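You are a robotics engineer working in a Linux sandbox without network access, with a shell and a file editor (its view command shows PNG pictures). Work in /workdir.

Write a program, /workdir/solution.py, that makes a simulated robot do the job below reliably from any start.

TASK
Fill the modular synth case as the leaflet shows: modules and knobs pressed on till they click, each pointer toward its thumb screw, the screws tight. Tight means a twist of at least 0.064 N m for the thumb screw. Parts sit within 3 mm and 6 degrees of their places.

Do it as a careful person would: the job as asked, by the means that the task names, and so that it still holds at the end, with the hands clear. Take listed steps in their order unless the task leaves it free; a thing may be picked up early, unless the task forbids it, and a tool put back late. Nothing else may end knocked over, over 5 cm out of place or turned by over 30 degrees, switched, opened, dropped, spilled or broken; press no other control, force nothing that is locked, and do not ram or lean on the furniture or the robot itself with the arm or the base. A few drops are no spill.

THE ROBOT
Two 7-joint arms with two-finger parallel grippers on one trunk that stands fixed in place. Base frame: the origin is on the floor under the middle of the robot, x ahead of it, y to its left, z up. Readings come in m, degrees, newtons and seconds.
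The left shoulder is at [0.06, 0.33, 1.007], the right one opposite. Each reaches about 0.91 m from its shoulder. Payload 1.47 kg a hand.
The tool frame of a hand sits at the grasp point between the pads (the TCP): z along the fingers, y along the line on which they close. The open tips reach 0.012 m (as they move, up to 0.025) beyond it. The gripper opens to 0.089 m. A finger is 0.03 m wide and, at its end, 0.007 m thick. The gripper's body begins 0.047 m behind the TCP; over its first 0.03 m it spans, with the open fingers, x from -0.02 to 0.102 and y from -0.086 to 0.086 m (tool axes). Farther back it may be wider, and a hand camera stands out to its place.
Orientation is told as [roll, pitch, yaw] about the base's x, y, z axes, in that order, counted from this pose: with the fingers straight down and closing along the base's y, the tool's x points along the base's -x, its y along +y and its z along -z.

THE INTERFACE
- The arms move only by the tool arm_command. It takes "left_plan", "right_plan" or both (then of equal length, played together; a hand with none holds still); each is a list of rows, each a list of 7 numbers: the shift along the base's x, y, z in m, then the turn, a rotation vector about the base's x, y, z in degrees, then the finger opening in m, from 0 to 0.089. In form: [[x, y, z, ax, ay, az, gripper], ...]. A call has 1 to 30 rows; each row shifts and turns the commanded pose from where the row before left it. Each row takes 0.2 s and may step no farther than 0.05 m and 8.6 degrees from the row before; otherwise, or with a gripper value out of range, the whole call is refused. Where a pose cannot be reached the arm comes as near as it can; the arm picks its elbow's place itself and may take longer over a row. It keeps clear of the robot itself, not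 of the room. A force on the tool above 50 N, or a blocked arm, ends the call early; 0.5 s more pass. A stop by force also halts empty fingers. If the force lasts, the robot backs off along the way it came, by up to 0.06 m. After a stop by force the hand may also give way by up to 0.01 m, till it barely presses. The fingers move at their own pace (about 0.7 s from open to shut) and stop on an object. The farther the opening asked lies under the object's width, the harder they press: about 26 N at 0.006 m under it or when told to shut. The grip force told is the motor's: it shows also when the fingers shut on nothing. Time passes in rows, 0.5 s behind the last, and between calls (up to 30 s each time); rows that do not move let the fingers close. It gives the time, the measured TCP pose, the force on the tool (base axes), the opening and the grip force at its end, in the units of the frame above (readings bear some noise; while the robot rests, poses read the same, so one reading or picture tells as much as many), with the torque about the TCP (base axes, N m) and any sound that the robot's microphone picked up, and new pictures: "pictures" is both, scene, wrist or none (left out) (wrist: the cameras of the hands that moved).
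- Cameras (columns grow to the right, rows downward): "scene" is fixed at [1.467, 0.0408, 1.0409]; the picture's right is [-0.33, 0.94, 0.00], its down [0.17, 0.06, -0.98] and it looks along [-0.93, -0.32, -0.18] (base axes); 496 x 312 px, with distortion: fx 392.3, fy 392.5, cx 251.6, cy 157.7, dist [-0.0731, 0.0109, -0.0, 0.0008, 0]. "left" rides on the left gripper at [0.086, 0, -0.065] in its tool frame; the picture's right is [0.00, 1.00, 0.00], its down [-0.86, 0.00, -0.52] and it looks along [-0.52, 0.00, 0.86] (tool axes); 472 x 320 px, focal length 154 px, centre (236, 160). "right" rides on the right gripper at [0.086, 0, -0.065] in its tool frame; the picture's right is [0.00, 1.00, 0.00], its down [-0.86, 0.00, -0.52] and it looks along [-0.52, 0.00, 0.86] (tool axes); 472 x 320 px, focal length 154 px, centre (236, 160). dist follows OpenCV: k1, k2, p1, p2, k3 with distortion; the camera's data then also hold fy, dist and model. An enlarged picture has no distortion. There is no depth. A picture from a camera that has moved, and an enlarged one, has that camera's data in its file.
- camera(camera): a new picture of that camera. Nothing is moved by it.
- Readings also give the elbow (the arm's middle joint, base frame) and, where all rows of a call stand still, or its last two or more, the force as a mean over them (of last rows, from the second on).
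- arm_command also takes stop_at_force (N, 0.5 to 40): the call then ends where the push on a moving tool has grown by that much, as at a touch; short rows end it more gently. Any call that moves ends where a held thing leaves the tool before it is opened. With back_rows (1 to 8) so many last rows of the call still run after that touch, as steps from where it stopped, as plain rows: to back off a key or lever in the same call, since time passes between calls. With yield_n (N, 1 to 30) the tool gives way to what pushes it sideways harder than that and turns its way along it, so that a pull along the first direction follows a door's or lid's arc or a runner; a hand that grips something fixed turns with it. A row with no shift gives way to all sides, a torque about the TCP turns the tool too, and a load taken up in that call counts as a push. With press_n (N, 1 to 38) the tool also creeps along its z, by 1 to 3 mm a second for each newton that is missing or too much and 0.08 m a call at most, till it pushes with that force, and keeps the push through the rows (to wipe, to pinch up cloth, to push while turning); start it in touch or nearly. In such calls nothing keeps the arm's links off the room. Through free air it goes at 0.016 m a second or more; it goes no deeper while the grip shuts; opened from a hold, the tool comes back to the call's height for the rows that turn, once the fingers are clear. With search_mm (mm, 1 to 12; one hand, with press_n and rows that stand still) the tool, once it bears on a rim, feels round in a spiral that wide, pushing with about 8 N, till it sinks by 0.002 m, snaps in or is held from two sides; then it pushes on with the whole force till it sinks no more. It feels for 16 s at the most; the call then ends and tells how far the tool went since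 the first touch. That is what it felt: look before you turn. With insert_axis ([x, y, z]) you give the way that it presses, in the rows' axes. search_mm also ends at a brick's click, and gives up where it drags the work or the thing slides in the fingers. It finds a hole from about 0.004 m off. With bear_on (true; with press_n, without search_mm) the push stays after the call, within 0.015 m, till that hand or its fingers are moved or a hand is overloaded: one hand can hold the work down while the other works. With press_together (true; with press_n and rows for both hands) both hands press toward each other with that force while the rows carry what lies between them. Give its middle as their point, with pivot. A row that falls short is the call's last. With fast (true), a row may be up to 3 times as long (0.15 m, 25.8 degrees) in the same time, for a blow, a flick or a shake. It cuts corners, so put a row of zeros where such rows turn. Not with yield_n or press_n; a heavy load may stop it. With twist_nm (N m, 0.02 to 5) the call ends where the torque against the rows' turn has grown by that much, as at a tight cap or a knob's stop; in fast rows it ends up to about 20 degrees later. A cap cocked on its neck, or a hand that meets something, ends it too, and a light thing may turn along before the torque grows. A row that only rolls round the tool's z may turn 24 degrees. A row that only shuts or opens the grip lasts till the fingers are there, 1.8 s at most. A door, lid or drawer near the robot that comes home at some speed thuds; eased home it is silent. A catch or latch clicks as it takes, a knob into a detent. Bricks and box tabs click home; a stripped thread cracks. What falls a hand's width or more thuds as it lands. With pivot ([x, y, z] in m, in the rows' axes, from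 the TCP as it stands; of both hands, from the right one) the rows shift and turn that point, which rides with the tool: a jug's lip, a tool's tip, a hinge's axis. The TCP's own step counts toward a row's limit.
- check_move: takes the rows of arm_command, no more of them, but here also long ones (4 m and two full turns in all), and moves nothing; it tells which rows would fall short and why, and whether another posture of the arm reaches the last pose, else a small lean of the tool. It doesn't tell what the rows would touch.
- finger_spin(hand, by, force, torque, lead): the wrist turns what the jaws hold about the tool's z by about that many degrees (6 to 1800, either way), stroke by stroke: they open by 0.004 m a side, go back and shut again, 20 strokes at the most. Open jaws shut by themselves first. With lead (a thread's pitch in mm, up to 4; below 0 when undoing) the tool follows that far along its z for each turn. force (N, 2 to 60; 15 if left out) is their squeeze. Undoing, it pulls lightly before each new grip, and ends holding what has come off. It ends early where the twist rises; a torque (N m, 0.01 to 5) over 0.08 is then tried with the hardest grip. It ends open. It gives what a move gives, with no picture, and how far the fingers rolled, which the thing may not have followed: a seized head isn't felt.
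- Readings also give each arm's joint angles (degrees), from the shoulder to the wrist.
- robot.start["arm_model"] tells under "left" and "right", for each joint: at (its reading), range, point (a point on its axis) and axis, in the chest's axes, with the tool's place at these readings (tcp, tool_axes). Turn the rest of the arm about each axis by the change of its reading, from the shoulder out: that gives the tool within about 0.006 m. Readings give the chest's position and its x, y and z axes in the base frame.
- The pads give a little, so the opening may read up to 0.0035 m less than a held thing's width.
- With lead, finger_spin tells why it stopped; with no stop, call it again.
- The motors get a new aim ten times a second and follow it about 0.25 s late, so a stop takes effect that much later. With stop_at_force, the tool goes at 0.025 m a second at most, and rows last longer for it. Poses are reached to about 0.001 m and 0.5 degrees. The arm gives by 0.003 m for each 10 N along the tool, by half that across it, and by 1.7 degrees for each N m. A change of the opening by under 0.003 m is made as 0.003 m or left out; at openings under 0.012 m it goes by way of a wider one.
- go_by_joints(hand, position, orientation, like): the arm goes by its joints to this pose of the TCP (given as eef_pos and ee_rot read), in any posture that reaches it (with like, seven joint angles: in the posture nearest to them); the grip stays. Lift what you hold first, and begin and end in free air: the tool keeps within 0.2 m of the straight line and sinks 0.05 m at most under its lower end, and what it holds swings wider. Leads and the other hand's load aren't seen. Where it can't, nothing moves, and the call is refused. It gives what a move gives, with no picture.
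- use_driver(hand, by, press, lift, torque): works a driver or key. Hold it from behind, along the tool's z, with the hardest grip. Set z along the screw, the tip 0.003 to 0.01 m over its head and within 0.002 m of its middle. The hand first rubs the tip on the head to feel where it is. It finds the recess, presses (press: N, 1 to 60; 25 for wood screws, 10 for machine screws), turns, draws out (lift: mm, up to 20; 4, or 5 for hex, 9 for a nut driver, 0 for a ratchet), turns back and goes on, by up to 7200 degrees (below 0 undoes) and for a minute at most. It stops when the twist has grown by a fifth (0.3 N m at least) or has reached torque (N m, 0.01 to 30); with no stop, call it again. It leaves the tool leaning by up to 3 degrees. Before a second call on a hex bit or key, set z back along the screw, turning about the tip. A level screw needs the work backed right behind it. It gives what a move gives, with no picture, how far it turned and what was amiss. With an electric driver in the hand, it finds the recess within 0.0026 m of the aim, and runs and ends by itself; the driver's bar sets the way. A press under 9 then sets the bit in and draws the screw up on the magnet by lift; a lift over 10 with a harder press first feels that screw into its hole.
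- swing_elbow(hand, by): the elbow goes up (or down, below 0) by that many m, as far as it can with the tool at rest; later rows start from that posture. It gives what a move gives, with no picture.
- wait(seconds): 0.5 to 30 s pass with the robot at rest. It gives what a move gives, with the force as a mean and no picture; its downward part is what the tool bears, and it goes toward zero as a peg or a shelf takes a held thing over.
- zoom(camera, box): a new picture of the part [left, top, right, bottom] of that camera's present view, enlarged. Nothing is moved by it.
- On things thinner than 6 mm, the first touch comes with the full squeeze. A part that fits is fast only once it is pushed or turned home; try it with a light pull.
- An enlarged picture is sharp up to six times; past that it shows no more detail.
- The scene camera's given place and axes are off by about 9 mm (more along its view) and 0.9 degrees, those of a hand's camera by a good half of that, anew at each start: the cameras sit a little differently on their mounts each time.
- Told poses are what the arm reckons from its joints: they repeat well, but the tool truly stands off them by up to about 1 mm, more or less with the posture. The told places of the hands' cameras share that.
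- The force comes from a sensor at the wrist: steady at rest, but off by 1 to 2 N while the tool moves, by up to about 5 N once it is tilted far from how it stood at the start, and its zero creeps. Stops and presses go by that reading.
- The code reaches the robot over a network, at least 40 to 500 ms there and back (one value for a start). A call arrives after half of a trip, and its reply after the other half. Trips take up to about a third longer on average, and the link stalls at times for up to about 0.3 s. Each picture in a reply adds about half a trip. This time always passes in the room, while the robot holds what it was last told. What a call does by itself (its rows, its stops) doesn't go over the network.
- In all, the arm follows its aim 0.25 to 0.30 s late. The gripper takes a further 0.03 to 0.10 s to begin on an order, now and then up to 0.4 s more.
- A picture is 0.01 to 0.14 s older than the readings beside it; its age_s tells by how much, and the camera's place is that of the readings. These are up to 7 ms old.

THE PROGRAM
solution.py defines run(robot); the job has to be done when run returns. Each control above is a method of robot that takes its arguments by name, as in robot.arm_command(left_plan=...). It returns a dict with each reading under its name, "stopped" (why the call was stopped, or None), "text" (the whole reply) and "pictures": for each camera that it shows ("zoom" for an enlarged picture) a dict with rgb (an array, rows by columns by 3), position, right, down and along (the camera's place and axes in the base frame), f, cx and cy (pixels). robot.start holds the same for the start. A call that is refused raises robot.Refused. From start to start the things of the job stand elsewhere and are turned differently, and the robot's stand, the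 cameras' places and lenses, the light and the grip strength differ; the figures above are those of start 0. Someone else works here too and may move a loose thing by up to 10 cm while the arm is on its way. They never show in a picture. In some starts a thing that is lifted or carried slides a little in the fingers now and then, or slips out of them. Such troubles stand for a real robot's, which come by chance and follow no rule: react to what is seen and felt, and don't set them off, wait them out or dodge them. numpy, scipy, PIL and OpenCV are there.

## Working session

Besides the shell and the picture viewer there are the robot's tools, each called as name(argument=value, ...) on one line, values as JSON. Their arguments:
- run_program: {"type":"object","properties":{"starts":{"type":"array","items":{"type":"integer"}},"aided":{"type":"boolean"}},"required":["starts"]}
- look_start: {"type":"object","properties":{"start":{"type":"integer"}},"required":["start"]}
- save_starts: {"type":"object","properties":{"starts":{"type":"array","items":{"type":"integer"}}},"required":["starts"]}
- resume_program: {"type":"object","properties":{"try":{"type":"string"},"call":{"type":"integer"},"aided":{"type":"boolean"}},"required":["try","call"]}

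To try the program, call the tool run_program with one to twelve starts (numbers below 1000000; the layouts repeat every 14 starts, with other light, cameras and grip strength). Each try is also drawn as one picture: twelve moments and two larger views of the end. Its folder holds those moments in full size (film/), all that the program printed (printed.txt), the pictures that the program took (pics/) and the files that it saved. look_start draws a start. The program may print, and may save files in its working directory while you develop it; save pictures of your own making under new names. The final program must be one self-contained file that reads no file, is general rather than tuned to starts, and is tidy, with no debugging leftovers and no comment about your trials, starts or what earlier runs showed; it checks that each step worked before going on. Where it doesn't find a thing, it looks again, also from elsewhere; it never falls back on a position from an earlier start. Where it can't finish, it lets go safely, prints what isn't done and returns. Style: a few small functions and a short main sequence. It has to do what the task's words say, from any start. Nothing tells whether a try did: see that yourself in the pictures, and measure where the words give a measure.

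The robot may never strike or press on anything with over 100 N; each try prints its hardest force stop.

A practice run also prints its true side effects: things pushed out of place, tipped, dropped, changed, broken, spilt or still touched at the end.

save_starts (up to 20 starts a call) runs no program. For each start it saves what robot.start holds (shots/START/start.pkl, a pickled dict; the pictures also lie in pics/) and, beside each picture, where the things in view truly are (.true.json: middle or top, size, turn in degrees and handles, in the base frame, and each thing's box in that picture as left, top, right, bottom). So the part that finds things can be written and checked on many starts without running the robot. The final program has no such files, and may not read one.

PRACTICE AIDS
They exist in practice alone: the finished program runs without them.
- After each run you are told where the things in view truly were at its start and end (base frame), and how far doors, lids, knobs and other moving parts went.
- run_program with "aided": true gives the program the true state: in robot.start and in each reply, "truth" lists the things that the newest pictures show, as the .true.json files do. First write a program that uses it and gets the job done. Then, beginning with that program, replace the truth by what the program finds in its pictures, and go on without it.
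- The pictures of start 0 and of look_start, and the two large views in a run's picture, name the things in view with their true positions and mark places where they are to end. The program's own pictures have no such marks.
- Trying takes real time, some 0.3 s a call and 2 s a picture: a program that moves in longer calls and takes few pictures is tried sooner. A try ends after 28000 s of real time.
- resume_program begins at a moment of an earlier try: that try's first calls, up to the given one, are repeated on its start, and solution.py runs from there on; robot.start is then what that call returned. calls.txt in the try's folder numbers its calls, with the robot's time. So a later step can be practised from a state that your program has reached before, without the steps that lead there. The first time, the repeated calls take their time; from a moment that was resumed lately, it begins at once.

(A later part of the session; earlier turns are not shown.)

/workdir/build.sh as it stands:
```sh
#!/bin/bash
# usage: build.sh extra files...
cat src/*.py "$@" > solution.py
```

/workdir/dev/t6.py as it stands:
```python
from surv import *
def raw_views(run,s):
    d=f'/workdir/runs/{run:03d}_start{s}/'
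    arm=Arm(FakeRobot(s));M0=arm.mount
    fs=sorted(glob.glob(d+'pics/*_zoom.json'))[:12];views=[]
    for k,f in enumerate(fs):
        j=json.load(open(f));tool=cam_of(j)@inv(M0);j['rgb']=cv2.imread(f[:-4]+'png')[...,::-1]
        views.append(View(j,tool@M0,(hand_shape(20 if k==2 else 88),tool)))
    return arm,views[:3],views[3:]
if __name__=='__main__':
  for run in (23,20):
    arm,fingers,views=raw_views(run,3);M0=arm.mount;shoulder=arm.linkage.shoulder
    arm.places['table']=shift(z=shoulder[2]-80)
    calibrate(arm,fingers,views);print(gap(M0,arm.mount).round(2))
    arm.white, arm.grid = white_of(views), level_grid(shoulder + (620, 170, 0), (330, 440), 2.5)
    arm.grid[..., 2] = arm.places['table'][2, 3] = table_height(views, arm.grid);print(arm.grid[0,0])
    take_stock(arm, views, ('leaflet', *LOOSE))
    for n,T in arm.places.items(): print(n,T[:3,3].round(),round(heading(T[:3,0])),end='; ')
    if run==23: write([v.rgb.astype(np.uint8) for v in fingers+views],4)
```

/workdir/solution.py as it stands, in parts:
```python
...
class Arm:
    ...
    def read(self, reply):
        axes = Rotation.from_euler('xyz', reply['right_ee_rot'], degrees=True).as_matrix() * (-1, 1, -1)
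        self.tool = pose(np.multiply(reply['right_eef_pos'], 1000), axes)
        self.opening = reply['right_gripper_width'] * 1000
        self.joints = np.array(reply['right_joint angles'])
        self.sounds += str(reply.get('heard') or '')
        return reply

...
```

```bash
cd /workdir; ./build.sh dev/trace.py; python -c "import ast;ast.parse(open('solution.py').read())"; ls -d runs/02[5-8]*; cat /tmp/t9_1.txt; grep -n "def raw_views" -A14 dev/t6.py
```

```text
runs/025_start14
runs/025_start16
runs/025_start17
runs/025_start20
runs/025_start22
runs/025_start25
runs/026_start16
runs/026_start22
runs/027_start14
runs/027_start16
runs/027_start17
runs/027_start20
runs/027_start22
runs/027_start25
runs/027_start32
runs/027_start37
runs/028_start4
23 5 731.0 {'screw 2': 8, 'leaflet': 7} 66
2:def raw_views(run,s):
3-    d=f'/workdir/runs/{run:03d}_start{s}/'
4-    arm=Arm(FakeRobot(s));M0=arm.mount
5-    fs=sorted(glob.glob(d+'pics/*_zoom.json'))[:12];views=[]
6-    for k,f in enumerate(fs):
7-        j=json.load(open(f));tool=cam_of(j)@inv(M0);j['rgb']=cv2.imread(f[:-4]+'png')[...,::-1]
8-        views.append(View(j,tool@M0,(hand_shape(20 if k==2 else 88),tool)))
9-    return arm,views[:3],views[3:]
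10-if __name__=='__main__':
11-  for run in (23,20):
12-    arm,fingers,views=raw_views(run,3);M0=arm.mount;shoulder=arm.linkage.shoulder
13-    arm.places['table']=shift(z=shoulder[2]-80)
14-    calibrate(arm,fingers,views);print(gap(M0,arm.mount).round(2))
15-    arm.white, arm.grid = white_of(views), level_grid(shoulder + (620, 170, 0), (330, 440), 2.5)
16-    arm.grid[..., 2] = arm.places['table'][2, 3] = table_height(views, arm.grid);print(arm.grid[0,0])
```

run_program(starts=[100,101,102,103,104,105,106,107,108,109,110,111])

```text
start 100: the program ran to its end; ended at 1194 s after 460 calls; force stops 0; side effects: none; picture: runs/029_start100/film.png
truly, at the start (base frame, m): modular synth case middle [0.776, -0.121, 0.752], turned -180.0 degrees; oscillator module middle [0.617, 0.033, 0.756], turned -167.0 degrees; noise module middle [0.74, -0.263, 0.75], turned 90.0 degrees; filter module middle [0.502, 0.093, 0.756], turned -146.0 degrees; thumb screw middle [0.502, -0.28, 0.738], turned 21.0 degrees; thumb screw middle [0.606, -0.133, 0.738], turned -29.0 degrees; thumb screw middle [0.44, -0.231, 0.738], turned 97.0 degrees; blue knob middle [0.608, -0.268, 0.738], turned 128.0 degrees; red knob middle [0.57, -0.082, 0.738], turned 95.0 degrees; modular synth leaflet middle [0.708, -0.43, 0.863], turned 179.0 degrees; screw block middle [0.525, -0.222, 0.738], turned 180.0 degrees
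truly, at the end (base frame, m): modular synth case middle [0.715, -0.147, 0.752], turned 172.0 degrees; oscillator module middle [0.76, -0.154, 0.764], turned 171.0 degrees; noise module middle [0.71, -0.146, 0.764], turned 171.0 degrees; filter module middle [0.664, -0.14, 0.764], turned 171.0 degrees; thumb screw middle [0.701, -0.202, 0.773], turned 75.0 degrees; thumb screw middle [0.752, -0.209, 0.773], turned 124.0 degrees; thumb screw middle [0.656, -0.195, 0.773], turned 81.0 degrees; blue knob middle [0.757, -0.172, 0.781], turned 173.0 degrees; red knob middle [0.662, -0.158, 0.781], turned 172.0 degrees; screw block middle [0.525, -0.222, 0.738], turned -180.0 degrees; modular synth leaflet middle [0.708, -0.43, 0.863], turned 179.0 degrees
{'oscillator': [-0.1, -0.2, -0.3], 'noise': [0.0, 0.1, 0.6], 'filter': [-0.3, -0.0, -0.6], 'screw 1': [1.2, -0.4, -0.0], 'screw 2': [1.5, -0.7, -0.0], 'screw 3': [1.4, -0.7, 0.0], 'blue knob': [-0.4, 0.1, 0.3], 'red knob': [0.0, 0.5, -0.1]}
troubles: None clock 1193.7 calls 460

start 101: the program ran to its end; ended at 1339 s after 527 calls; force stops 0; side effects: none; picture: runs/029_start101/film.png
truly, at the start (base frame, m): modular synth case middle [0.741, -0.107, 0.752], turned 2.0 degrees; oscillator module middle [0.569, -0.068, 0.756], turned -177.0 degrees; noise module middle [0.71, -0.235, 0.75], turned 87.0 degrees; filter module middle [0.489, -0.065, 0.756], turned -176.0 degrees; thumb screw middle [0.832, -0.312, 0.738], turned -153.0 degrees; thumb screw middle [0.56, -0.341, 0.738], turned -165.0 degrees; thumb screw middle [0.471, -0.328, 0.738], turned -176.0 degrees; blue knob middle [0.441, -0.37, 0.738], turned 97.0 degrees; red knob middle [0.722, -0.298, 0.738], turned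 63.0 degrees; screw block middle [0.525, -0.272, 0.738], turned 180.0 degrees; modular synth leaflet middle [0.69, -0.484, 0.863], turned 180.0 degrees
truly, at the end (base frame, m): modular synth case middle [0.662, -0.123, 0.752], turned 1.0 degrees; oscillator module middle [0.616, -0.124, 0.764], turned 2.0 degrees; noise module middle [0.666, -0.122, 0.764], turned 2.0 degrees; filter module middle [0.712, -0.121, 0.764], turned 2.0 degrees; thumb screw middle [0.665, -0.066, 0.773], turned 112.0 degrees; thumb screw middle [0.615, -0.068, 0.773], turned 128.0 degrees; thumb screw middle [0.711, -0.066, 0.773], turned 70.0 degrees; blue knob middle [0.615, -0.106, 0.781], turned 0.0 degrees; red knob middle [0.711, -0.103, 0.781], turned 4.0 degrees; screw block middle [0.525, -0.273, 0.738], turned 180.0 degrees; modular synth leaflet middle [0.69, -0.484, 0.863], turned 180.0 degrees
{'oscillator': [0.7, -0.2, -0.5], 'noise': [-0.4, -0.3, 0.3], 'filter': [0.0, -0.2, 0.7], 'screw 1': [0.6, 0.8, -0.0], 'screw 2': [1.9, 0.1, 0.2], 'screw 3': [1.2, -0.0, -0.0], 'blue knob': [0.5, -0.5, -0.7], 'red knob': [0.8, -0.6, 2.2]}
troubles: None clock 1339.2 calls 527

start 102: the program ran to its end; ended at 1814 s after 747 calls; force stops 0; side effects: none; picture: runs/029_start102/film.png
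truly, at the start (base frame, m): modular synth case middle [0.701, -0.111, 0.752], turned -88.0 degrees; oscillator module middle [0.571, -0.016, 0.756], turned -7.0 degrees; noise module middle [0.871, -0.128, 0.75], turned -143.0 degrees; filter module middle [0.455, -0.067, 0.756], turned -179.0 degrees; thumb screw middle [0.416, -0.309, 0.738], turned 3.0 degrees; thumb screw middle [0.445, -0.227, 0.738], turned 63.0 degrees; thumb screw middle [0.594, -0.159, 0.738], turned -13.0 degrees; blue knob middle [0.555, -0.234, 0.738], turned -62.0 degrees; red knob middle [0.601, -0.246, 0.738], turned -94.0 degrees; modular synth leaflet middle [0.69, -0.384, 0.863], turned 180.0 degrees; screw block middle [0.525, -0.172, 0.738], turned 180.0 degrees
truly, at the end (base frame, m): modular synth case middle [0.657, -0.101, 0.752], turned -74.0 degrees; oscillator module middle [0.644, -0.057, 0.764], turned -74.0 degrees; noise module middle [0.658, -0.105, 0.764], turned -73.0 degrees; filter module middle [0.671, -0.149, 0.764], turned -73.0 degrees; thumb screw middle [0.725, -0.134, 0.773], turned 3.0 degrees; thumb screw middle [0.712, -0.09, 0.773], turned -13.0 degrees; thumb screw middle [0.698, -0.041, 0.773], turned 68.0 degrees; blue knob middle [0.661, -0.052, 0.781], turned -71.0 degrees; red knob middle [0.688, -0.144, 0.781], turned -76.0 degrees; screw block middle [0.525, -0.172, 0.738], turned 180.0 degrees; modular synth leaflet middle [0.69, -0.384, 0.863], turned -180.0 degrees
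{'oscillator': [0.2, -0.5, -0.1], 'noise': [0.5, -1.0, -0.3], 'filter': [0.2, 0.3, 0.3], 'screw 1': [1.2, -0.3, 0.1], 'screw 2': [0.3, 1.0, 0.1], 'screw 3': [0.8, 0.2, 0.1], 'blue knob': [1.7, -0.3, 2.1], 'red knob': [0.4, 1.1, -1.9]}
troubles: ['[77] the fingers missed the noise', '[173] a move was stopped in row 9 : the held thing left the tool', '[330] the screw 2 does not sit well in the fingers', '[421] a move was stopped in row 6 : the held thing left the tool'] clock 1813.5 calls 747

start 103: the program ran to its end; ended at 1197 s after 489 calls; force stops 0; side effects: none; picture: runs/029_start103/film.png
truly, at the start (base frame, m): modular synth case middle [0.702, -0.209, 0.752], turned -97.0 degrees; oscillator module middle [0.558, -0.258, 0.756], turned 178.0 degrees; noise module middle [0.906, -0.16, 0.75], turned 165.0 degrees; filter module middle [0.457, -0.199, 0.756], turned -157.0 degrees; thumb screw middle [0.438, -0.4, 0.738], turned 27.0 degrees; thumb screw middle [0.47, -0.304, 0.738], turned -146.0 degrees; thumb screw middle [0.729, -0.389, 0.738], turned 85.0 degrees; blue knob middle [0.49, -0.42, 0.738], turned 94.0 degrees; red knob middle [0.573, -0.455, 0.738], turned 151.0 degrees; screw block middle [0.525, -0.372, 0.738], turned 180.0 degrees
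truly, at the end (base frame, m): modular synth case middle [0.684, -0.21, 0.752], turned -98.0 degrees; oscillator module middle [0.69, -0.165, 0.764], turned -98.0 degrees; noise module middle [0.684, -0.215, 0.764], turned -97.0 degrees; filter module middle [0.678, -0.261, 0.764], turned -98.0 degrees; thumb screw middle [0.733, -0.268, 0.773], turned 90.0 degrees; thumb screw middle [0.739, -0.223, 0.773], turned 123.0 degrees; thumb screw middle [0.746, -0.172, 0.773], turned 130.0 degrees; blue knob middle [0.708, -0.167, 0.781], turned -97.0 degrees; red knob middle [0.696, -0.263, 0.781], turned -95.0 degrees; screw block middle [0.525, -0.372, 0.738], turned 180.0 degrees
{'oscillator': [0.0, 0.5, -0.2], 'noise': [0.0, 0.3, 0.7], 'filter': [0.2, 0.4, -0.1], 'screw 1': [0.9, -0.1, 0.1], 'screw 2': [0.7, -1.2, -0.1], 'screw 3': [0.7, -0.7, -0.0], 'blue knob': [-0.1, 0.4, 0.3], 'red knob': [0.1, 0.2, 1.2]}
troubles: None clock 1197.0 calls 489

start 104: the program ran to its end; ended at 1274 s after 503 calls; force stops 0; side effects: none; picture: runs/029_start104/film.png
truly, at the start (base frame, m): modular synth case middle [0.748, -0.2, 0.752], turned -168.0 degrees; oscillator module middle [0.553, -0.169, 0.756], turned 177.0 degrees; noise module middle [0.929, -0.27, 0.756], turned 180.0 degrees; filter module middle [0.491, 0.006, 0.756], turned 157.0 degrees; thumb screw middle [0.532, -0.349, 0.738], turned -129.0 degrees; thumb screw middle [0.578, -0.329, 0.738], turned 161.0 degrees; thumb screw middle [0.718, -0.078, 0.738], turned -29.0 degrees; blue knob middle [0.703, -0.348, 0.738], turned -123.0 degrees; red knob middle [0.419, -0.259, 0.738], turned 69.0 degrees; modular synth leaflet middle [0.69, -0.484, 0.863], turned 180.0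 degrees; screw block middle [0.525, -0.272, 0.738], turned 180.0 degrees
truly, at the end (base frame, m): modular synth case middle [0.695, -0.159, 0.752], turned -168.0 degrees; oscillator module middle [0.74, -0.149, 0.764], turned -168.0 degrees; noise module middle [0.69, -0.16, 0.764], turned -168.0 degrees; filter module middle [0.645, -0.169, 0.764], turned -168.0 degrees; thumb screw middle [0.751, -0.204, 0.773], turned 99.0 degrees; thumb screw middle [0.701, -0.214, 0.773], turned 109.0 degrees; thumb screw middle [0.657, -0.224, 0.773], turned 95.0 degrees; blue knob middle [0.743, -0.167, 0.781], turned -166.0 degrees; red knob middle [0.649, -0.187, 0.781], turned -169.0 degrees; screw block middle [0.525, -0.273, 0.738], turned 180.0 degrees; modular synth leaflet middle [0.69, -0.484, 0.863], turned 180.0 degrees
{'oscillator': [-0.4, 0.2, 0.2], 'noise': [0.3, 0.1, 0.8], 'filter': [0.7, 0.4, 0.2], 'screw 1': [0.7, -0.6, -0.5], 'screw 2': [0.4, -0.3, 0.4], 'screw 3': [1.0, -0.2, -0.2], 'blue knob': [1.0, -0.4, 1.6], 'red knob': [0.7, 0.7, -1.0]}
troubles: None clock 1274.3 calls 503

start 105: the program ran to its end; ended at 1548 s after 567 calls; force stops 0; side effects: none; picture: runs/029_start105/film.png
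truly, at the start (base frame, m): modular synth case middle [0.77, -0.239, 0.752], turned -92.0 degrees; oscillator module middle [0.568, -0.139, 0.756], turned 3.0 degrees; noise module middle [0.906, -0.2, 0.75], turned -7.0 degrees; filter module middle [0.471, -0.165, 0.756], turned 165.0 degrees; thumb screw middle [0.478, -0.323, 0.738], turned 15.0 degrees; thumb screw middle [0.631, -0.186, 0.738], turned 101.0 degrees; thumb screw middle [0.69, -0.072, 0.738], turned 136.0 degrees; blue knob middle [0.521, -0.347, 0.738], turned 7.0 degrees; red knob middle [0.665, -0.142, 0.738], turned -16.0 degrees; screw block middle [0.525, -0.272, 0.738], turned 180.0 degrees; modular synth leaflet middle [0.69, -0.484, 0.863], turned 180.0 degrees
truly, at the end (base frame, m): modular synth case middle [0.688, -0.228, 0.752], turned -92.0 degrees; oscillator module middle [0.69, -0.182, 0.764], turned -92.0 degrees; noise module middle [0.688, -0.233, 0.764], turned -91.0 degrees; filter module middle [0.687, -0.279, 0.764], turned -91.0 degrees; thumb screw middle [0.744, -0.235, 0.773], turned 89.0 degrees; thumb screw middle [0.746, -0.184, 0.773], turned 92.0 degrees; thumb screw middle [0.743, -0.28, 0.773], turned 93.0 degrees; blue knob middle [0.708, -0.183, 0.781], turned -91.0 degrees; red knob middle [0.705, -0.279, 0.781], turned -94.0 degrees; screw block middle [0.525, -0.272, 0.738], turned 180.0 degrees; modular synth leaflet middle [0.69, -0.484, 0.863], turned 180.0 degrees
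{'oscillator': [0.5, 0.2, -0.2], 'noise': [-0.1, 0.1, 0.4], 'filter': [-0.2, 0.6, 0.3], 'screw 1': [1.0, 0.2, 0.2], 'screw 2': [0.6, -0.5, 0.0], 'screw 3': [1.2, 0.1, 0.1], 'blue knob': [0.5, -0.5, 0.3], 'red knob': [0.8, -1.0, -1.8]}
troubles: ['[479] the blue knob did not click'] clock 1547.9 calls 567

start 106: the program ran to its end; ended at 1477 s after 540 calls; force stops 0; side effects: none; picture: runs/029_start106/film.png
truly, at the start (base frame, m): modular synth case middle [0.726, -0.079, 0.752], turned 77.0 degrees; oscillator module middle [0.583, -0.073, 0.756], turned 177.0 degrees; noise module middle [0.87, -0.295, 0.75], turned 112.0 degrees; filter module middle [0.458, -0.156, 0.756], turned 170.0 degrees; thumb screw middle [0.556, 0.037, 0.738], turned 178.0 degrees; thumb screw middle [0.632, -0.282, 0.738], turned -8.0 degrees; thumb screw middle [0.761, -0.348, 0.738], turned -48.0 degrees; blue knob middle [0.726, -0.268, 0.738], turned 171.0 degrees; red knob middle [0.626, -0.339, 0.738], turned 124.0 degrees; screw block middle [0.525, -0.272, 0.738], turned 180.0 degrees; modular synth leaflet middle [0.7, -0.484, 0.863], turned 180.0 degrees
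truly, at the end (base frame, m): modular synth case middle [0.725, -0.079, 0.752], turned 77.0 degrees; oscillator module middle [0.716, -0.124, 0.764], turned 77.0 degrees; noise module middle [0.727, -0.074, 0.764], turned 78.0 degrees; filter module middle [0.736, -0.03, 0.764], turned 78.0 degrees; thumb screw middle [0.682, -0.017, 0.773], turned 84.0 degrees; thumb screw middle [0.661, -0.112, 0.773], turned 92.0 degrees; thumb screw middle [0.672, -0.062, 0.773], turned 99.0 degrees; blue knob middle [0.698, -0.12, 0.781], turned 79.0 degrees; red knob middle [0.719, -0.026, 0.781], turned 77.0 degrees; screw block middle [0.526, -0.272, 0.738], turned -180.0 degrees; modular synth leaflet middle [0.7, -0.484, 0.863], turned 180.0 degrees
{'oscillator': [0.1, -0.1, 0.3], 'noise': [0.1, 0.8, 0.5], 'filter': [-0.2, -0.7, 0.4], 'screw 1': [0.3, 0.2, 0.0], 'screw 2': [0.4, 0.2, 0.0], 'screw 3': [0.5, 0.4, 0.0], 'blue knob': [1.1, -1.0, 0.3], 'red knob': [0.8, -0.1, -0.5]}
troubles: ['[199] the screw 1 is no longer where it was'] clock 1477.2 calls 540

start 107: the program ran to its end; ended at 1441 s after 559 calls; force stops 0; side effects: none; picture: runs/029_start107/film.png
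truly, at the start (base frame, m): modular synth case middle [0.738, -0.286, 0.752], turned 180.0 degrees; oscillator module middle [0.566, -0.255, 0.756], turned -180.0 degrees; noise module middle [0.919, -0.25, 0.75], turned 6.0 degrees; filter module middle [0.493, -0.234, 0.756], turned -179.0 degrees; thumb screw middle [0.731, -0.411, 0.738], turned 6.0 degrees; thumb screw middle [0.664, -0.411, 0.738], turned -109.0 degrees; thumb screw middle [0.536, -0.44, 0.738], turned -113.0 degrees; blue knob middle [0.615, -0.442, 0.738], turned 61.0 degrees; red knob middle [0.698, -0.061, 0.738], turned -40.0 degrees; screw block middle [0.525, -0.372, 0.738], turned 180.0 degrees; modular synth leaflet middle [0.688, -0.578, 0.863], turned 178.0 degrees
truly, at the end (base frame, m): modular synth case middle [0.716, -0.278, 0.752], turned -180.0 degrees; oscillator module middle [0.762, -0.278, 0.764], turned 179.0 degrees; noise module middle [0.711, -0.278, 0.764], turned 180.0 degrees; filter module middle [0.666, -0.278, 0.764], turned -180.0 degrees; thumb screw middle [0.711, -0.334, 0.773], turned 93.0 degrees; thumb screw middle [0.666, -0.334, 0.773], turned 122.0 degrees; thumb screw middle [0.762, -0.334, 0.773], turned 105.0 degrees; blue knob middle [0.762, -0.296, 0.781], turned 180.0 degrees; red knob middle [0.666, -0.296, 0.781], turned -178.0 degrees; screw block middle [0.525, -0.372, 0.738], turned 180.0 degrees
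{'oscillator': [-0.2, 0.0, -0.3], 'noise': [-0.1, 0.1, -0.8], 'filter': [0.2, 0.2, 0.5], 'screw 1': [1.3, -1.1, -0.0], 'screw 2': [0.9, -0.3, 0.1], 'screw 3': [1.5, -1.0, 0.1], 'blue knob': [-0.1, -1.8, -0.6], 'red knob': [-0.0, -0.3, 0.6]}
troubles: None clock 1440.8 calls 559

start 108: the program ran to its end; ended at 1369 s after 489 calls; force stops 0; side effects: none; picture: runs/029_start108/film.png
truly, at the start (base frame, m): modular synth case middle [0.748, -0.183, 0.752], turned -74.0 degrees; oscillator module middle [0.575, -0.165, 0.756], turned -164.0 degrees; noise module middle [0.911, -0.333, 0.756], turned -170.0 degrees; filter module middle [0.48, -0.261, 0.756], turned 175.0 degrees; thumb screw middle [0.784, -0.343, 0.738], turned -92.0 degrees; thumb screw middle [0.486, -0.443, 0.738], turned 58.0 degrees; thumb screw middle [0.416, -0.295, 0.738], turned 70.0 degrees; blue knob middle [0.436, -0.161, 0.738], turned -79.0 degrees; red knob middle [0.682, -0.382, 0.738], turned 86.0 degrees; screw block middle [0.525, -0.372, 0.738], turned 180.0 degrees; modular synth leaflet middle [0.69, -0.584, 0.863], turned 180.0 degrees
truly, at the end (base frame, m): modular synth case middle [0.685, -0.176, 0.752], turned -75.0 degrees; oscillator module middle [0.674, -0.132, 0.764], turned -75.0 degrees; noise module middle [0.686, -0.181, 0.764], turned -75.0 degrees; filter module middle [0.698, -0.225, 0.764], turned -75.0 degrees; thumb screw middle [0.728, -0.118, 0.773], turned 84.0 degrees; thumb screw middle [0.752, -0.211, 0.773], turned 111.0 degrees; thumb screw middle [0.741, -0.167, 0.773], turned 102.0 degrees; blue knob middle [0.691, -0.128, 0.781], turned -75.0 degrees; red knob middle [0.715, -0.221, 0.781], turned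 -75.0 degrees; screw block middle [0.524, -0.373, 0.738], turned -180.0 degrees
{'oscillator': [0.1, 0.3, -0.5], 'noise': [-0.3, 0.4, 0.2], 'filter': [0.3, -0.0, -0.2], 'screw 1': [0.7, 0.4, -0.1], 'screw 2': [0.9, -0.2, -0.1], 'screw 3': [0.3, 1.0, 0.2], 'blue knob': [0.6, 0.3, 0.4], 'red knob': [0.1, -0.3, 0.3]}
troubles: None clock 1368.8 calls 489

start 109: the program ran to its end; ended at 1334 s after 500 calls; force stops 0; side effects: none; picture: runs/029_start109/film.png
truly, at the start (base frame, m): modular synth case middle [0.687, -0.316, 0.752], turned 88.0 degrees; oscillator module middle [0.671, -0.089, 0.756], turned -177.0 degrees; noise module middle [0.882, -0.22, 0.75], turned 51.0 degrees; filter module middle [0.545, -0.163, 0.756], turned -179.0 degrees; thumb screw middle [0.432, -0.412, 0.738], turned 162.0 degrees; thumb screw middle [0.498, -0.425, 0.738], turned 116.0 degrees; thumb screw middle [0.552, -0.31, 0.738], turned -13.0 degrees; blue knob middle [0.545, -0.431, 0.738], turned -17.0 degrees; red knob middle [0.545, -0.272, 0.738], turned 171.0 degrees; screw block middle [0.525, -0.372, 0.738], turned 180.0 degrees; modular synth leaflet middle [0.704, -0.57, 0.863], turned 178.0 degrees
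truly, at the end (base frame, m): modular synth case middle [0.685, -0.301, 0.752], turned 88.0 degrees; oscillator module middle [0.683, -0.347, 0.764], turned 87.0 degrees; noise module middle [0.685, -0.296, 0.764], turned 88.0 degrees; filter module middle [0.688, -0.25, 0.764], turned 87.0 degrees; thumb screw middle [0.63, -0.294, 0.773], turned 106.0 degrees; thumb screw middle [0.627, -0.344, 0.773], turned 127.0 degrees; thumb screw middle [0.632, -0.248, 0.773], turned 91.0 degrees; blue knob middle [0.665, -0.346, 0.781], turned 89.0 degrees; red knob middle [0.67, -0.25, 0.781], turned 85.0 degrees; screw block middle [0.525, -0.373, 0.738], turned -180.0 degrees
{'oscillator': [-0.3, -0.2, 0.1], 'noise': [0.1, 0.6, -0.2], 'filter': [0.3, -0.4, 0.1], 'screw 1': [0.9, 0.5, 0.0], 'screw 2': [0.2, -0.0, -0.0], 'screw 3': [-0.0, 0.6, -0.0], 'blue knob': [0.5, 0.0, 0.7], 'red knob': [0.3, 0.3, -1.4]}
troubles: ['[127] the filter did not click', '[193] a move was stopped in row 5 : the held thing left the tool'] clock 1334.3 calls 500

start 110: the program ran to its end; ended at 1436 s after 614 calls; force stops 0; side effects: none; picture: runs/029_start110/film.png
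truly, at the start (base frame, m): modular synth case middle [0.806, 0.0, 0.752], turned -16.0 degrees; oscillator module middle [0.61, 0.059, 0.756], turned -5.0 degrees; noise module middle [0.758, -0.179, 0.75], turned -84.0 degrees; filter module middle [0.492, 0.069, 0.756], turned -27.0 degrees; thumb screw middle [0.619, -0.159, 0.738], turned -10.0 degrees; thumb screw middle [0.567, -0.109, 0.738], turned 11.0 degrees; thumb screw middle [0.633, -0.227, 0.738], turned -41.0 degrees; blue knob middle [0.431, -0.086, 0.738], turned 108.0 degrees; red knob middle [0.623, -0.094, 0.738], turned -123.0 degrees; modular synth leaflet middle [0.69, -0.384, 0.863], turned 180.0 degrees; screw block middle [0.525, -0.172, 0.738], turned 180.0 degrees
truly, at the end (base frame, m): modular synth case middle [0.57, 0.037, 0.752], turned -19.0 degrees; oscillator module middle [0.527, 0.051, 0.764], turned -18.0 degrees; noise module middle [0.575, 0.035, 0.764], turned -18.0 degrees; filter module middle [0.619, 0.02, 0.764], turned -19.0 degrees; thumb screw middle [0.636, 0.073, 0.773], turned 145.0 degrees; thumb screw middle [0.545, 0.104, 0.773], turned 120.0 degrees; thumb screw middle [0.593, 0.088, 0.773], turned 114.0 degrees; blue knob middle [0.532, 0.069, 0.781], turned -14.0 degrees; red knob middle [0.624, 0.037, 0.781], turned -22.0 degrees; screw block middle [0.525, -0.172, 0.738], turned 180.0 degrees; modular synth leaflet middle [0.69, -0.384, 0.863], turned 180.0 degrees
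{'oscillator': [1.1, -0.4, 0.1], 'noise': [0.1, -0.1, -0.0], 'filter': [0.4, 0.3, -0.4], 'screw 1': [-1.2, 0.5, 0.3], 'screw 2': [-0.5, 0.4, -0.3], 'screw 3': [-0.2, 1.0, -0.0], 'blue knob': [0.1, -0.5, 4.0], 'red knob': [-0.1, 1.2, -1.4]}
troubles: ['[222] a move was stopped in row 1 : the held thing left the tool', '[525] the red knob did not click', '[562] the red knob did not click'] clock 1436.1 calls 614

start 111: the program ran to its end; ended at 1337 s after 525 calls; force stops 0; side effects: none; picture: runs/029_start111/film.png
truly, at the start (base frame, m): modular synth case middle [0.754, -0.237, 0.752], turned 5.0 degrees; oscillator module middle [0.585, -0.052, 0.756], turned -159.0 degrees; noise module middle [0.928, -0.292, 0.756], turned 168.0 degrees; filter module middle [0.463, -0.048, 0.756], turned 172.0 degrees; thumb screw middle [0.589, -0.324, 0.738], turned -157.0 degrees; thumb screw middle [0.483, -0.346, 0.738], turned -39.0 degrees; thumb screw middle [0.702, -0.031, 0.738], turned 175.0 degrees; blue knob middle [0.733, -0.345, 0.738], turned -174.0 degrees; red knob middle [0.425, -0.405, 0.738], turned 32.0 degrees; screw block middle [0.525, -0.272, 0.738], turned 180.0 degrees; modular synth leaflet middle [0.692, -0.475, 0.863], turned -180.0 degrees
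truly, at the end (base frame, m): modular synth case middle [0.712, -0.217, 0.752], turned 20.0 degrees; oscillator module middle [0.669, -0.233, 0.764], turned 20.0 degrees; noise module middle [0.716, -0.216, 0.764], turned 20.0 degrees; filter module middle [0.76, -0.2, 0.764], turned 20.0 degrees; thumb screw middle [0.65, -0.181, 0.773], turned 113.0 degrees; thumb screw middle [0.74, -0.147, 0.773], turned 69.0 degrees; thumb screw middle [0.697, -0.163, 0.773], turned 103.0 degrees; blue knob middle [0.662, -0.216, 0.781], turned 20.0 degrees; red knob middle [0.754, -0.183, 0.781], turned 22.0 degrees; screw block middle [0.525, -0.272, 0.738], turned 180.0 degrees; modular synth leaflet middle [0.693, -0.475, 0.863], turned -180.0 degrees
{'oscillator': [0.3, -0.2, -0.2], 'noise': [-0.1, -0.3, 0.2], 'filter': [-0.6, -0.6, 0.6], 'screw 1': [1.3, 0.6, 0.3], 'screw 2': [1.7, 0.4, 0.1], 'screw 3': [1.0, 0.5, 0.4], 'blue knob': [0.7, -1.1, -0.1], 'red knob': [1.0, -0.9, 0.9]}
troubles: None clock 1337.2 calls 525
```

```bash
cd /workdir; cat dev/tr.sh; dev/tr.sh 29 110 470 614 230 | cut -c1-230 | head -90
```

```text
#!/bin/bash
# tr.sh run start from to [width]
grep -v "^ " runs/$(printf %03d $1)_start$2/trace.txt | awk -v a=$3 -v b=$4 '{n=substr($1,2)+0; if (n>=a && n<=b) print}' | sed 's/  */ /g; s/| heard: None //; s/| stop: |//; s/ {}$//; s/arm_command//' | cut -c1-${5:-230}
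[474 t1220] fit 172 blue knob 0.95 [430.4 -86.1 738.3] d [ 0.1 -0.1 0. 0. 0. 1.1]
[483 t1234] fit 173 blue knob held 0.91 [533.7 68.4 812.3] d [ 0. -0. -0.9 0.1 -0.4 0.3]
[485 t1235] fit 174 oscillator 0.92 [526.2 52.5 763.1] d [-1.6 1.3 0.1 -0. 0. 0.1]
[486 t1235] fit 175 blue knob held 0.90 [533.4 67.9 804. ] d [ 0. -0. 0. 0. -0. 0.3]
[488 t1239] *  {'stop_at_force': 3} | stop: stopped in row 6 : touch F [1.0, -0.6, -0.5] T [-0.03, -0.01, -0.02] p [0.5318, 0.0691, 0.803] w 0.02 q [47.3, 39.6, -9.1, 88.9, 7.9, 52.4, 114.5]
[489 t1241] *  {'stop_at_force': 25} | stop: stopped in row 7 : touch | heard: snap F [0.0, -0.8, 0.8] T [0.05, -0.01, -0.03] p [0.5323, 0.0698, 0.7956] w 0.0196 q [47.3, 40.2, -9.0, 89.3, 8.2, 51.1, 114.4]
[489 t1241] let_go q [ 47. 40. -9. 89. 8. 51. 114.]
[490 t1242] *  {'yield_n': 2} | stop: F [-0.1, -0.1, 2.2] T [0.07, 0.02, -0.03] p [0.5323, 0.0698, 0.7956] w 0.0196 q [47.3, 40.2, -9.0, 89.3, 8.2, 51.1, 114.4]
[492 t1244] sits_well blue knob q [ 47. 38. -9. 88. 8. 55. 115.]
[492 t1244] locate case q [ 47. 38. -9. 88. 8. 55. 115.]
[497 t1251] fit 176 case 0.94 [570.3 36.8 751.1] d [ 0.2 -0.1 -0. 0. -0. -0.1]
[497 t1251] locate blue knob q [ 27. 11. 9. 122. -3. 32. 2.]
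[499 t1254] fit 177 blue knob 0.88 [532.2 68.9 780.4] d [ 0.1 -0.5 0.1 0. -0. 4. ]
[499 t1254] snap_on red knob q [ 30. 12. 11. 122. -4. 31. 3.]
[499 t1254] locate case q [ 30. 12. 11. 122. -4. 31. 3.]
[501 t1256] fit 178 case 0.93 [570.3 36.6 750.8] d [ 0. -0.2 -0.3 0. 0. 0. ]
[501 t1256] locate red knob q [ 27. 11. 9. 121. -3. 33. 2.]
[503 t1260] fit 179 red knob 0.91 [623.4 -94. 738.3] d [ 0.8 1.1 0.6 -0. -0. -20.7]
[503 t1260] plan red knob w20 c0.75 t0@-16 > t0@82 filter [624.2 36.3 799. ] True 1.1s
[509 t1270] fit 180 red knob 0.97 [623.4 -93.9 738.4] d [ 0.1 0.2 0.1 0. -0. 0.1]
[517 t1283] fit 181 red knob held 0.92 [623.9 36.3 813.3] d [-0. 0. -0.1 -0.2 0.1 -0.1]
[519 t1284] fit 182 filter 0.88 [617.8 19.6 762.7] d [-0.5 0.3 0.1 -0. 0. 0.3]
[520 t1284] fit 183 red knob held 0.93 [624.5 36.6 803.7] d [0. 0. 0. 0. 0.1 0.1]
[522 t1288] *  {'stop_at_force': 3} | stop: stopped in row 7 : touch F [0.8, 0.2, 0.8] T [0.05, 0.04, -0.01] p [0.6236, 0.037, 0.8008] w 0.02 q [24.2, 51.6, 14.0, 69.3, -12.6, 60.2, -32.1]
[523 t1290] *  {'stop_at_force': 25} | stop: stopped in row 8 : touch F [0.5, 1.9, 1.1] T [0.05, 0.05, -0.02] p [0.6244, 0.0389, 0.7953] w 0.02 q [24.2, 52.0, 14.0, 69.5, -12.6, 59.1, -32.1]
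[524 t1298] *  {'press_n': 32, 'search_mm': 3, 'insert_axis': [0, 0, -1]} | stop: stopped in row 2 : it sank and bears again, or is held from two sides F [-0.7, 0.5, 1.0] T [0.04, -0.02, -0.02] p [0.6248, 0.0393, 0.7952] w 0.02 q 
[525 t1299] *  {'stop_at_force': 32} | stop: stopped in row 7 : touch F [-2.4, -1.2, 2.9] T [0.03, 0.07, -0.02] p [0.6251, 0.0395, 0.7953] w 0.02 q [24.7, 53.0, 13.7, 67.5, -12.7, 60.9, -32.0]
[525 t1299] !! TROUBLE the red knob did not click
[525 t1299] recover q [ 25. 53. 14. 68. -13. 61. -32.]
[532 t1312] *  {'stop_at_force': 3} | stop: stopped in row 16 : touch F [0.1, -0.2, 0.7] T [0.03, 0.01, -0.01] p [0.6239, -0.0933, 0.7552] w 0.02 q [27.0, 42.7, -5.2, 91.9, 5.1, 45.6, 53.2]
[532 t1312] let_go q [27. 43. -5. 92. 5. 46. 53.]
[533 t1314] *  {'yield_n': 2} | stop: F [0.0, -0.2, 0.3] T [0.03, 0.03, -0.01] p [0.6239, -0.0932, 0.7552] w 0.02 q [27.0, 42.8, -5.2, 91.9, 5.1, 45.6, 53.2]
[535 t1316] snap_on red knob q [27. 40. -5. 92. 5. 48. 53.]
[535 t1316] locate case q [27. 40. -5. 92. 5. 48. 53.]
[539 t1321] fit 184 case 0.93 [570.1 36.8 751. ] d [-0.2 0.2 0.2 0. -0. 0.1]
[539 t1321] locate red knob q [ 27. 11. 9. 121. -4. 33. 3.]
[541 t1324] fit 185 red knob 0.91 [622.3 -92.2 738.4] d [-1.7 1. 2.5 -0.4 -0.1 -5.9]
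[541 t1324] plan red knob w20 c0.75 t0@41 > t0@76 filter [623.4 36.9 799.3] True 1.2s
[546 t1333] fit 186 red knob 0.98 [622.4 -92.3 738.4] d [ 0.1 -0.1 0. 0. -0. -0.1]
[554 t1346] fit 187 red knob held 0.92 [623.6 36.9 812.1] d [-0. 0. -0.8 -0. 0.1 0.2]
[556 t1347] fit 188 filter 0.93 [618. 19.8 762.9] d [ 0.3 -0. -0. 0. -0. -0.6]
[557 t1347] fit 189 red knob held 0.95 [623.5 36.7 804.6] d [ 0. 0. 0. 0. -0. 0.1]
[559 t1351] *  {'stop_at_force': 3} | stop: stopped in row 7 : touch F [-0.1, 0.6, 0.4] T [0.05, 0.02, -0.02] p [0.6245, 0.0372, 0.8016] w 0.02 q [24.4, 52.1, 14.1, 68.1, -13.1, 61.3, -31.0]
[560 t1353] *  {'stop_at_force': 25} | stop: stopped in row 8 : touch F [0.1, 2.0, 0.6] T [0.07, 0.04, -0.01] p [0.625, 0.039, 0.7953] w 0.02 q [24.3, 52.4, 14.1, 68.7, -13.1, 59.9, -31.0]
[561 t1360] *  {'press_n': 32, 'search_mm': 3, 'insert_axis': [0, 0, -1]} | stop: stopped in row 2 : it sank and bears again, or is held from two sides F [-2.2, 0.0, 2.1] T [0.01, 0.09, -0.01] p [0.6254, 0.0393, 0.7952] w 0.02 q [
[562 t1362] *  {'stop_at_force': 32} | stop: stopped in row 7 : touch F [-3.9, -1.4, 3.4] T [0.0, 0.06, -0.01] p [0.6255, 0.0395, 0.7951] w 0.02 q [24.6, 53.3, 14.0, 67.1, -13.0, 61.3, -31.3]
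[562 t1362] !! TROUBLE the red knob did not click
[562 t1362] recover q [ 25. 53. 14. 67. -13. 61. -31.]
[569 t1375] let_go q [28. 43. -6. 92. 6. 46. 60.]
[570 t1377] *  {'yield_n': 2} | stop: F [-0.5, -0.3, 1.3] T [0.02, 0.05, -0.02] p [0.6225, -0.0911, 0.7553] w 0.0196 q [27.9, 42.8, -5.9, 91.8, 5.7, 45.9, 59.6]
[572 t1379] snap_on red knob q [28. 40. -6. 92. 5. 48. 60.]
[572 t1379] locate case q [28. 40. -6. 92. 5. 48. 60.]
[576 t1384] fit 190 case 0.93 [570.1 36.9 751. ] d [ 0. 0.1 0.1 -0. -0. -0. ]
[576 t1384] locate red knob q [ 26. 11. 10. 122. -3. 32. 2.]
[578 t1387] fit 191 red knob 0.91 [620.6 -89.8 738.4] d [-1.9 1.3 3.1 -0.1 -0.2 13.7]
[578 t1387] plan red knob w20 c0.75 t0@61 > t0@64 filter [624. 36.8 799.3] True 1.1s
[584 t1397] fit 192 red knob 0.99 [620.6 -89.9 738.4] d [ 0. -0.2 0. -0. 0. 0. ]
[592 t1409] fit 193 red knob held 0.82 [624.6 37.6 813.4] d [ 0.1 -0. 0.2 0.2 0.1 0.2]
[595 t1412] fit 194 filter 0.98 [618.3 19.7 762.9] d [ 0.3 -0.2 -0. 0. -0. 0.1]
[596 t1412] fit 195 red knob held 0.83 [624.3 36.9 804.4] d [ 0. -0. -0. -0. -0. 0.3]
[599 t1416] *  {'stop_at_force': 3} | stop: stopped in row 7 : touch F [0.3, 0.4, 1.1] T [0.06, -0.03, -0.01] p [0.624, 0.038, 0.801] w 0.0196 q [23.3, 52.3, 16.0, 68.2, -14.9, 61.3, -44.5]
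[600 t1419] *  {'stop_at_force': 25} | stop: stopped in row 8 : touch | heard: snap F [2.3, 2.9, -1.0] T [0.15, 0.01, 0.0] p [0.6242, 0.0396, 0.7951] w 0.0196 q [23.1, 52.6, 16.1, 68.8, -14.9, 60.0, -44.6]
[600 t1419] let_go q [ 23. 53. 16. 69. -15. 60. -45.]
[601 t1420] *  {'yield_n': 2} | stop: F [1.9, 2.7, -0.6] T [0.15, 0.01, 0.01] p [0.6242, 0.0396, 0.7951] w 0.0196 q [23.1, 52.6, 16.1, 68.8, -14.9, 60.0, -44.6]
[603 t1422] sits_well red knob q [ 23. 51. 16. 68. -15. 63. -45.]
[603 t1422] locate case q [ 23. 51. 16. 68. -15. 63. -45.]
[607 t1427] fit 196 case 0.94 [570.3 36.6 751.1] d [ 0.1 -0.3 0.1 -0. -0. -0. ]
[607 t1427] locate red knob q [ 24. 11. 12. 122. -4. 33. 3.]
[609 t1429] fit 197 red knob 0.87 [624.3 37.5 780.2] d [-0.1 1.2 0. -0. -0. -1.4]
[609 t1429] recover q [ 24. 22. 10. 109. -6. 35. 4.]
[610 t1430] let_go q [ 24. 22. 10. 109. -6. 35. 4.]
[611 t1432] *  {'yield_n': 2} | stop: F [0.0, -0.2, -0.2] T [0.06, 0.02, -0.02] p [0.5672, -0.0, 0.8797] w 0.0284 q [23.9, 21.7, 9.9, 108.9, -6.2, 34.6, 4.0]
```

```bash
cd /workdir; cat /tmp/t9_1.txt; dev/tr.sh 29 105 455 500 230 | cut -c1-230 | head -40; echo; dev/tr.sh 29 109 105 150 230 | cut -c1-230 | head -40
```

```text
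23 5 731.0 {'screw 2': 8, 'leaflet': 7} 66
Traceback (most recent call last):
  File "/workdir/dev/t9.py", line 11, in <module>
    get_ready(arm)
    ~~~~~~~~~^^^^^
  File "/workdir/src/60_main.py", line 23, in get_ready
    take_stock(arm, views, LOOSE)
    ~~~~~~~~~~^^^^^^^^^^^^^^^^^^^
  File "/workdir/src/45_look.py", line 108, in take_stock
    raise Trouble(f'the {name} was not found')
lib.Trouble: the blue knob was not found
[463 t1345] fit 213 blue knob 0.95 [ 520.9 -347. 738.3] d [ 0.2 -0.1 0.1 -0. 0. -0.2]
[471 t1360] fit 214 blue knob held 0.91 [ 706.7 -182.8 813.9] d [ 0. 0. 0.4 -0. 0.2 0.1]
[473 t1363] fit 215 oscillator 0.93 [ 689.1 -181.8 763.2] d [ 0.2 0.1 -0. 0. -0. 0.9]
[474 t1363] fit 216 blue knob held 0.94 [ 706.7 -182.9 804.3] d [-0. 0. -0.1 -0.1 -0. -0. ]
[476 t1368] *  {'stop_at_force': 3} | stop: stopped in row 7 : touch F [1.4, 0.0, 0.7] T [-0.01, 0.13, 0.01] p [0.7073, -0.1828, 0.8009] w 0.0201 q [21.2, 49.3, -12.4, 72.9, 10.6, 58.6, 39.2]
[477 t1370] *  {'stop_at_force': 25} | stop: stopped in row 7 : touch F [0.8, -0.5, 2.5] T [-0.02, 0.14, 0.0] p [0.7089, -0.1836, 0.7955] w 0.0198 q [21.0, 49.7, -12.3, 73.3, 10.6, 57.4, 39.1]
[478 t1378] *  {'press_n': 32, 'search_mm': 3, 'insert_axis': [0, 0, -1]} | stop: stopped in row 2 : it sank and bears again, or is held from two sides F [0.4, -0.6, 3.9] T [-0.03, 0.16, 0.0] p [0.7094, -0.1836, 0.7954] w 0.0198 q
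[479 t1380] *  {'stop_at_force': 32} | stop: stopped in row 7 : touch F [-1.9, -0.9, 5.2] T [-0.01, 0.15, 0.0] p [0.7096, -0.184, 0.7953] w 0.0198 q [20.3, 50.6, -11.7, 71.5, 10.5, 59.1, 39.0]
[479 t1380] !! TROUBLE the blue knob did not click
[479 t1380] recover q [ 20. 51. -12. 72. 10. 59. 39.]
[480 t1382] *  {} | stop: F [-2.0, -0.9, 5.3] T [0.0, 0.16, 0.0] p [0.7096, -0.184, 0.7953] w 0.0198 q [20.3, 50.6, -11.7, 71.5, 10.5, 59.1, 39.0]
[486 t1394] *  {'stop_at_force': 3} | stop: stopped in row 8 : touch F [0.9, 0.0, 0.4] T [0.01, 0.13, 0.01] p [0.5215, -0.3473, 0.7553] w 0.0198 q [-4.5, 20.4, 2.2, 130.5, -1.7, 29.0, -68.5]
[486 t1394] let_go q [ -4. 20. 2. 130. -2. 29. -68.]
[487 t1396] *  {'yield_n': 2} | stop: F [0.8, 0.1, 0.3] T [-0.01, 0.13, 0.01] p [0.5216, -0.3472, 0.7553] w 0.0198 q [-4.5, 20.4, 2.2, 130.5, -1.7, 29.0, -68.5]
[489 t1399] snap_on blue knob q [ -5. 17. 2. 131. -1. 33. -69.]
[489 t1399] locate case q [ -5. 17. 2. 131. -1. 33. -69.]
[493 t1407] fit 217 case 0.99 [ 688.6 -228.8 751.6] d [ 0. -0.1 0.2 -0. -0. -0.1]
[493 t1407] locate blue knob q [ 10. 12. -0. 119. -0. 34. 0.]
[496 t1413] fit 218 blue knob 0.91 [ 520.1 -349.7 738.3] d [-1.4 -2.4 1.9 0.2 0.2 -6.4]
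[496 t1413] plan blue knob w20 c0.75 t0@-45 > t0@-0 oscillator [ 707.1 -182.4 799.8] True 1.3s

[106 t212] fit 106 filter 0.94 [ 544.8 -162.9 755.3] d [-0.2 -0.3 -0.3 -0. -0. 0.8]
[106 t212] plan filter w12 c0.75 t0@-86 > t0@-47 case [ 708.6 -266.2 797.6] True 12.5s
[110 t223] fit 107 filter 0.80 [ 544.4 -163.2 755.3] d [-0.4 -0.3 -0. -0. -0. -0. ]
[117 t236] fit 108 filter held 0.88 [ 688.6 -265.9 831.5] d [ 0. -0.6 0.3 -0.7 0.4 0.3]
[120 t240] fit 109 case 0.81 [ 686.7 -316.7 751.5] d [-0.4 -0.2 0.1 -0. -0. -0. ]
[121 t240] fit 110 filter held 0.88 [ 688.9 -265.6 811. ] d [ 0. 0. -0. 0. -0. -0.]
[124 t246] *  {'stop_at_force': 3} | stop: stopped in row 10 : touch F [2.7, 2.2, -4.6] T [-0.03, -0.12, 0.0] p [0.7081, -0.2659, 0.8038] w 0.012 q [12.7, 46.0, -10.4, 77.9, 10.1, 56.7, 91.8]
[125 t248] *  {'stop_at_force': 25} | stop: stopped in row 7 : touch F [0.7, 3.4, -0.5] T [-0.18, 0.01, 0.01] p [0.7087, -0.2655, 0.7998] w 0.012 q [12.8, 46.5, -10.5, 77.7, 10.1, 56.5, 91.8]
[126 t258] *  {'press_n': 32, 'search_mm': 3, 'insert_axis': [0, 0, -1]} | stop: stopped in row 2 : it sank and bears again, or is held from two sides F [-0.1, 2.5, 0.9] T [-0.19, 0.1, 0.04] p [0.7073, -0.2651, 0.7987] w 0.012 q [
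[127 t260] *  {'stop_at_force': 32} | stop: stopped in row 7 : touch F [-3.6, 1.9, 1.5] T [-0.18, 0.0, 0.04] p [0.7073, -0.2645, 0.7979] w 0.012 q [13.5, 46.6, -11.0, 77.9, 9.7, 56.2, 92.2]
[127 t260] !! TROUBLE the filter did not click
[127 t260] recover q [ 14. 47. -11. 78. 10. 56. 92.]
[129 t263] *  {} | stop: F [1.0, 0.2, -14.4] T [0.19, -0.13, 0.19] p [0.7062, -0.2659, 0.8052] w 0.012 q [13.1, 45.6, -10.8, 78.3, 10.0, 56.8, 91.5]
[133 t271] *  {'stop_at_force': 3} | stop: stopped in row 6 : touch F [0.2, 0.6, 0.0] T [-0.18, 0.0, 0.0] p [0.544, -0.1435, 0.795] w 0.012 q [14.8, 23.6, 6.4, 116.6, -3.5, 40.3, 22.8]
[133 t271] let_go q [ 15. 24. 6. 117. -4. 40. 23.]
[134 t272] *  {'yield_n': 2} | stop: F [0.4, 0.4, -0.5] T [-0.16, 0.02, 0.0] p [0.544, -0.1434, 0.795] w 0.012 q [14.8, 23.6, 6.4, 116.6, -3.5, 40.3, 22.8]
[136 t275] snap_on filter q [ 14. 21. 7. 116. -3. 44. 22.]
[136 t275] locate case q [ 14. 21. 7. 116. -3. 44. 22.]
[139 t279] fit 111 case 0.85 [ 688.4 -300. 751.2] d [ 1.7 16.6 -0.3 0. 0. -1. ]
[139 t279] locate filter q [ 0. 11. 1. 122. -0. 32. 0.]
[141 t282] fit 112 filter 0.94 [ 544.1 -162.8 755.4] d [-0.5 0.5 -5.6 0.2 0.3 -1.9]
[141 t282] plan filter w12 c0.59 t10@179 > t10@87 case [ 710.5 -253.7 799.1] True 0.3s
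[146 t291] fit 113 filter 0.85 [ 543.5 -163.2 755.4] d [-0.6 -0.4 -0. -0. -0. 0.1]
```

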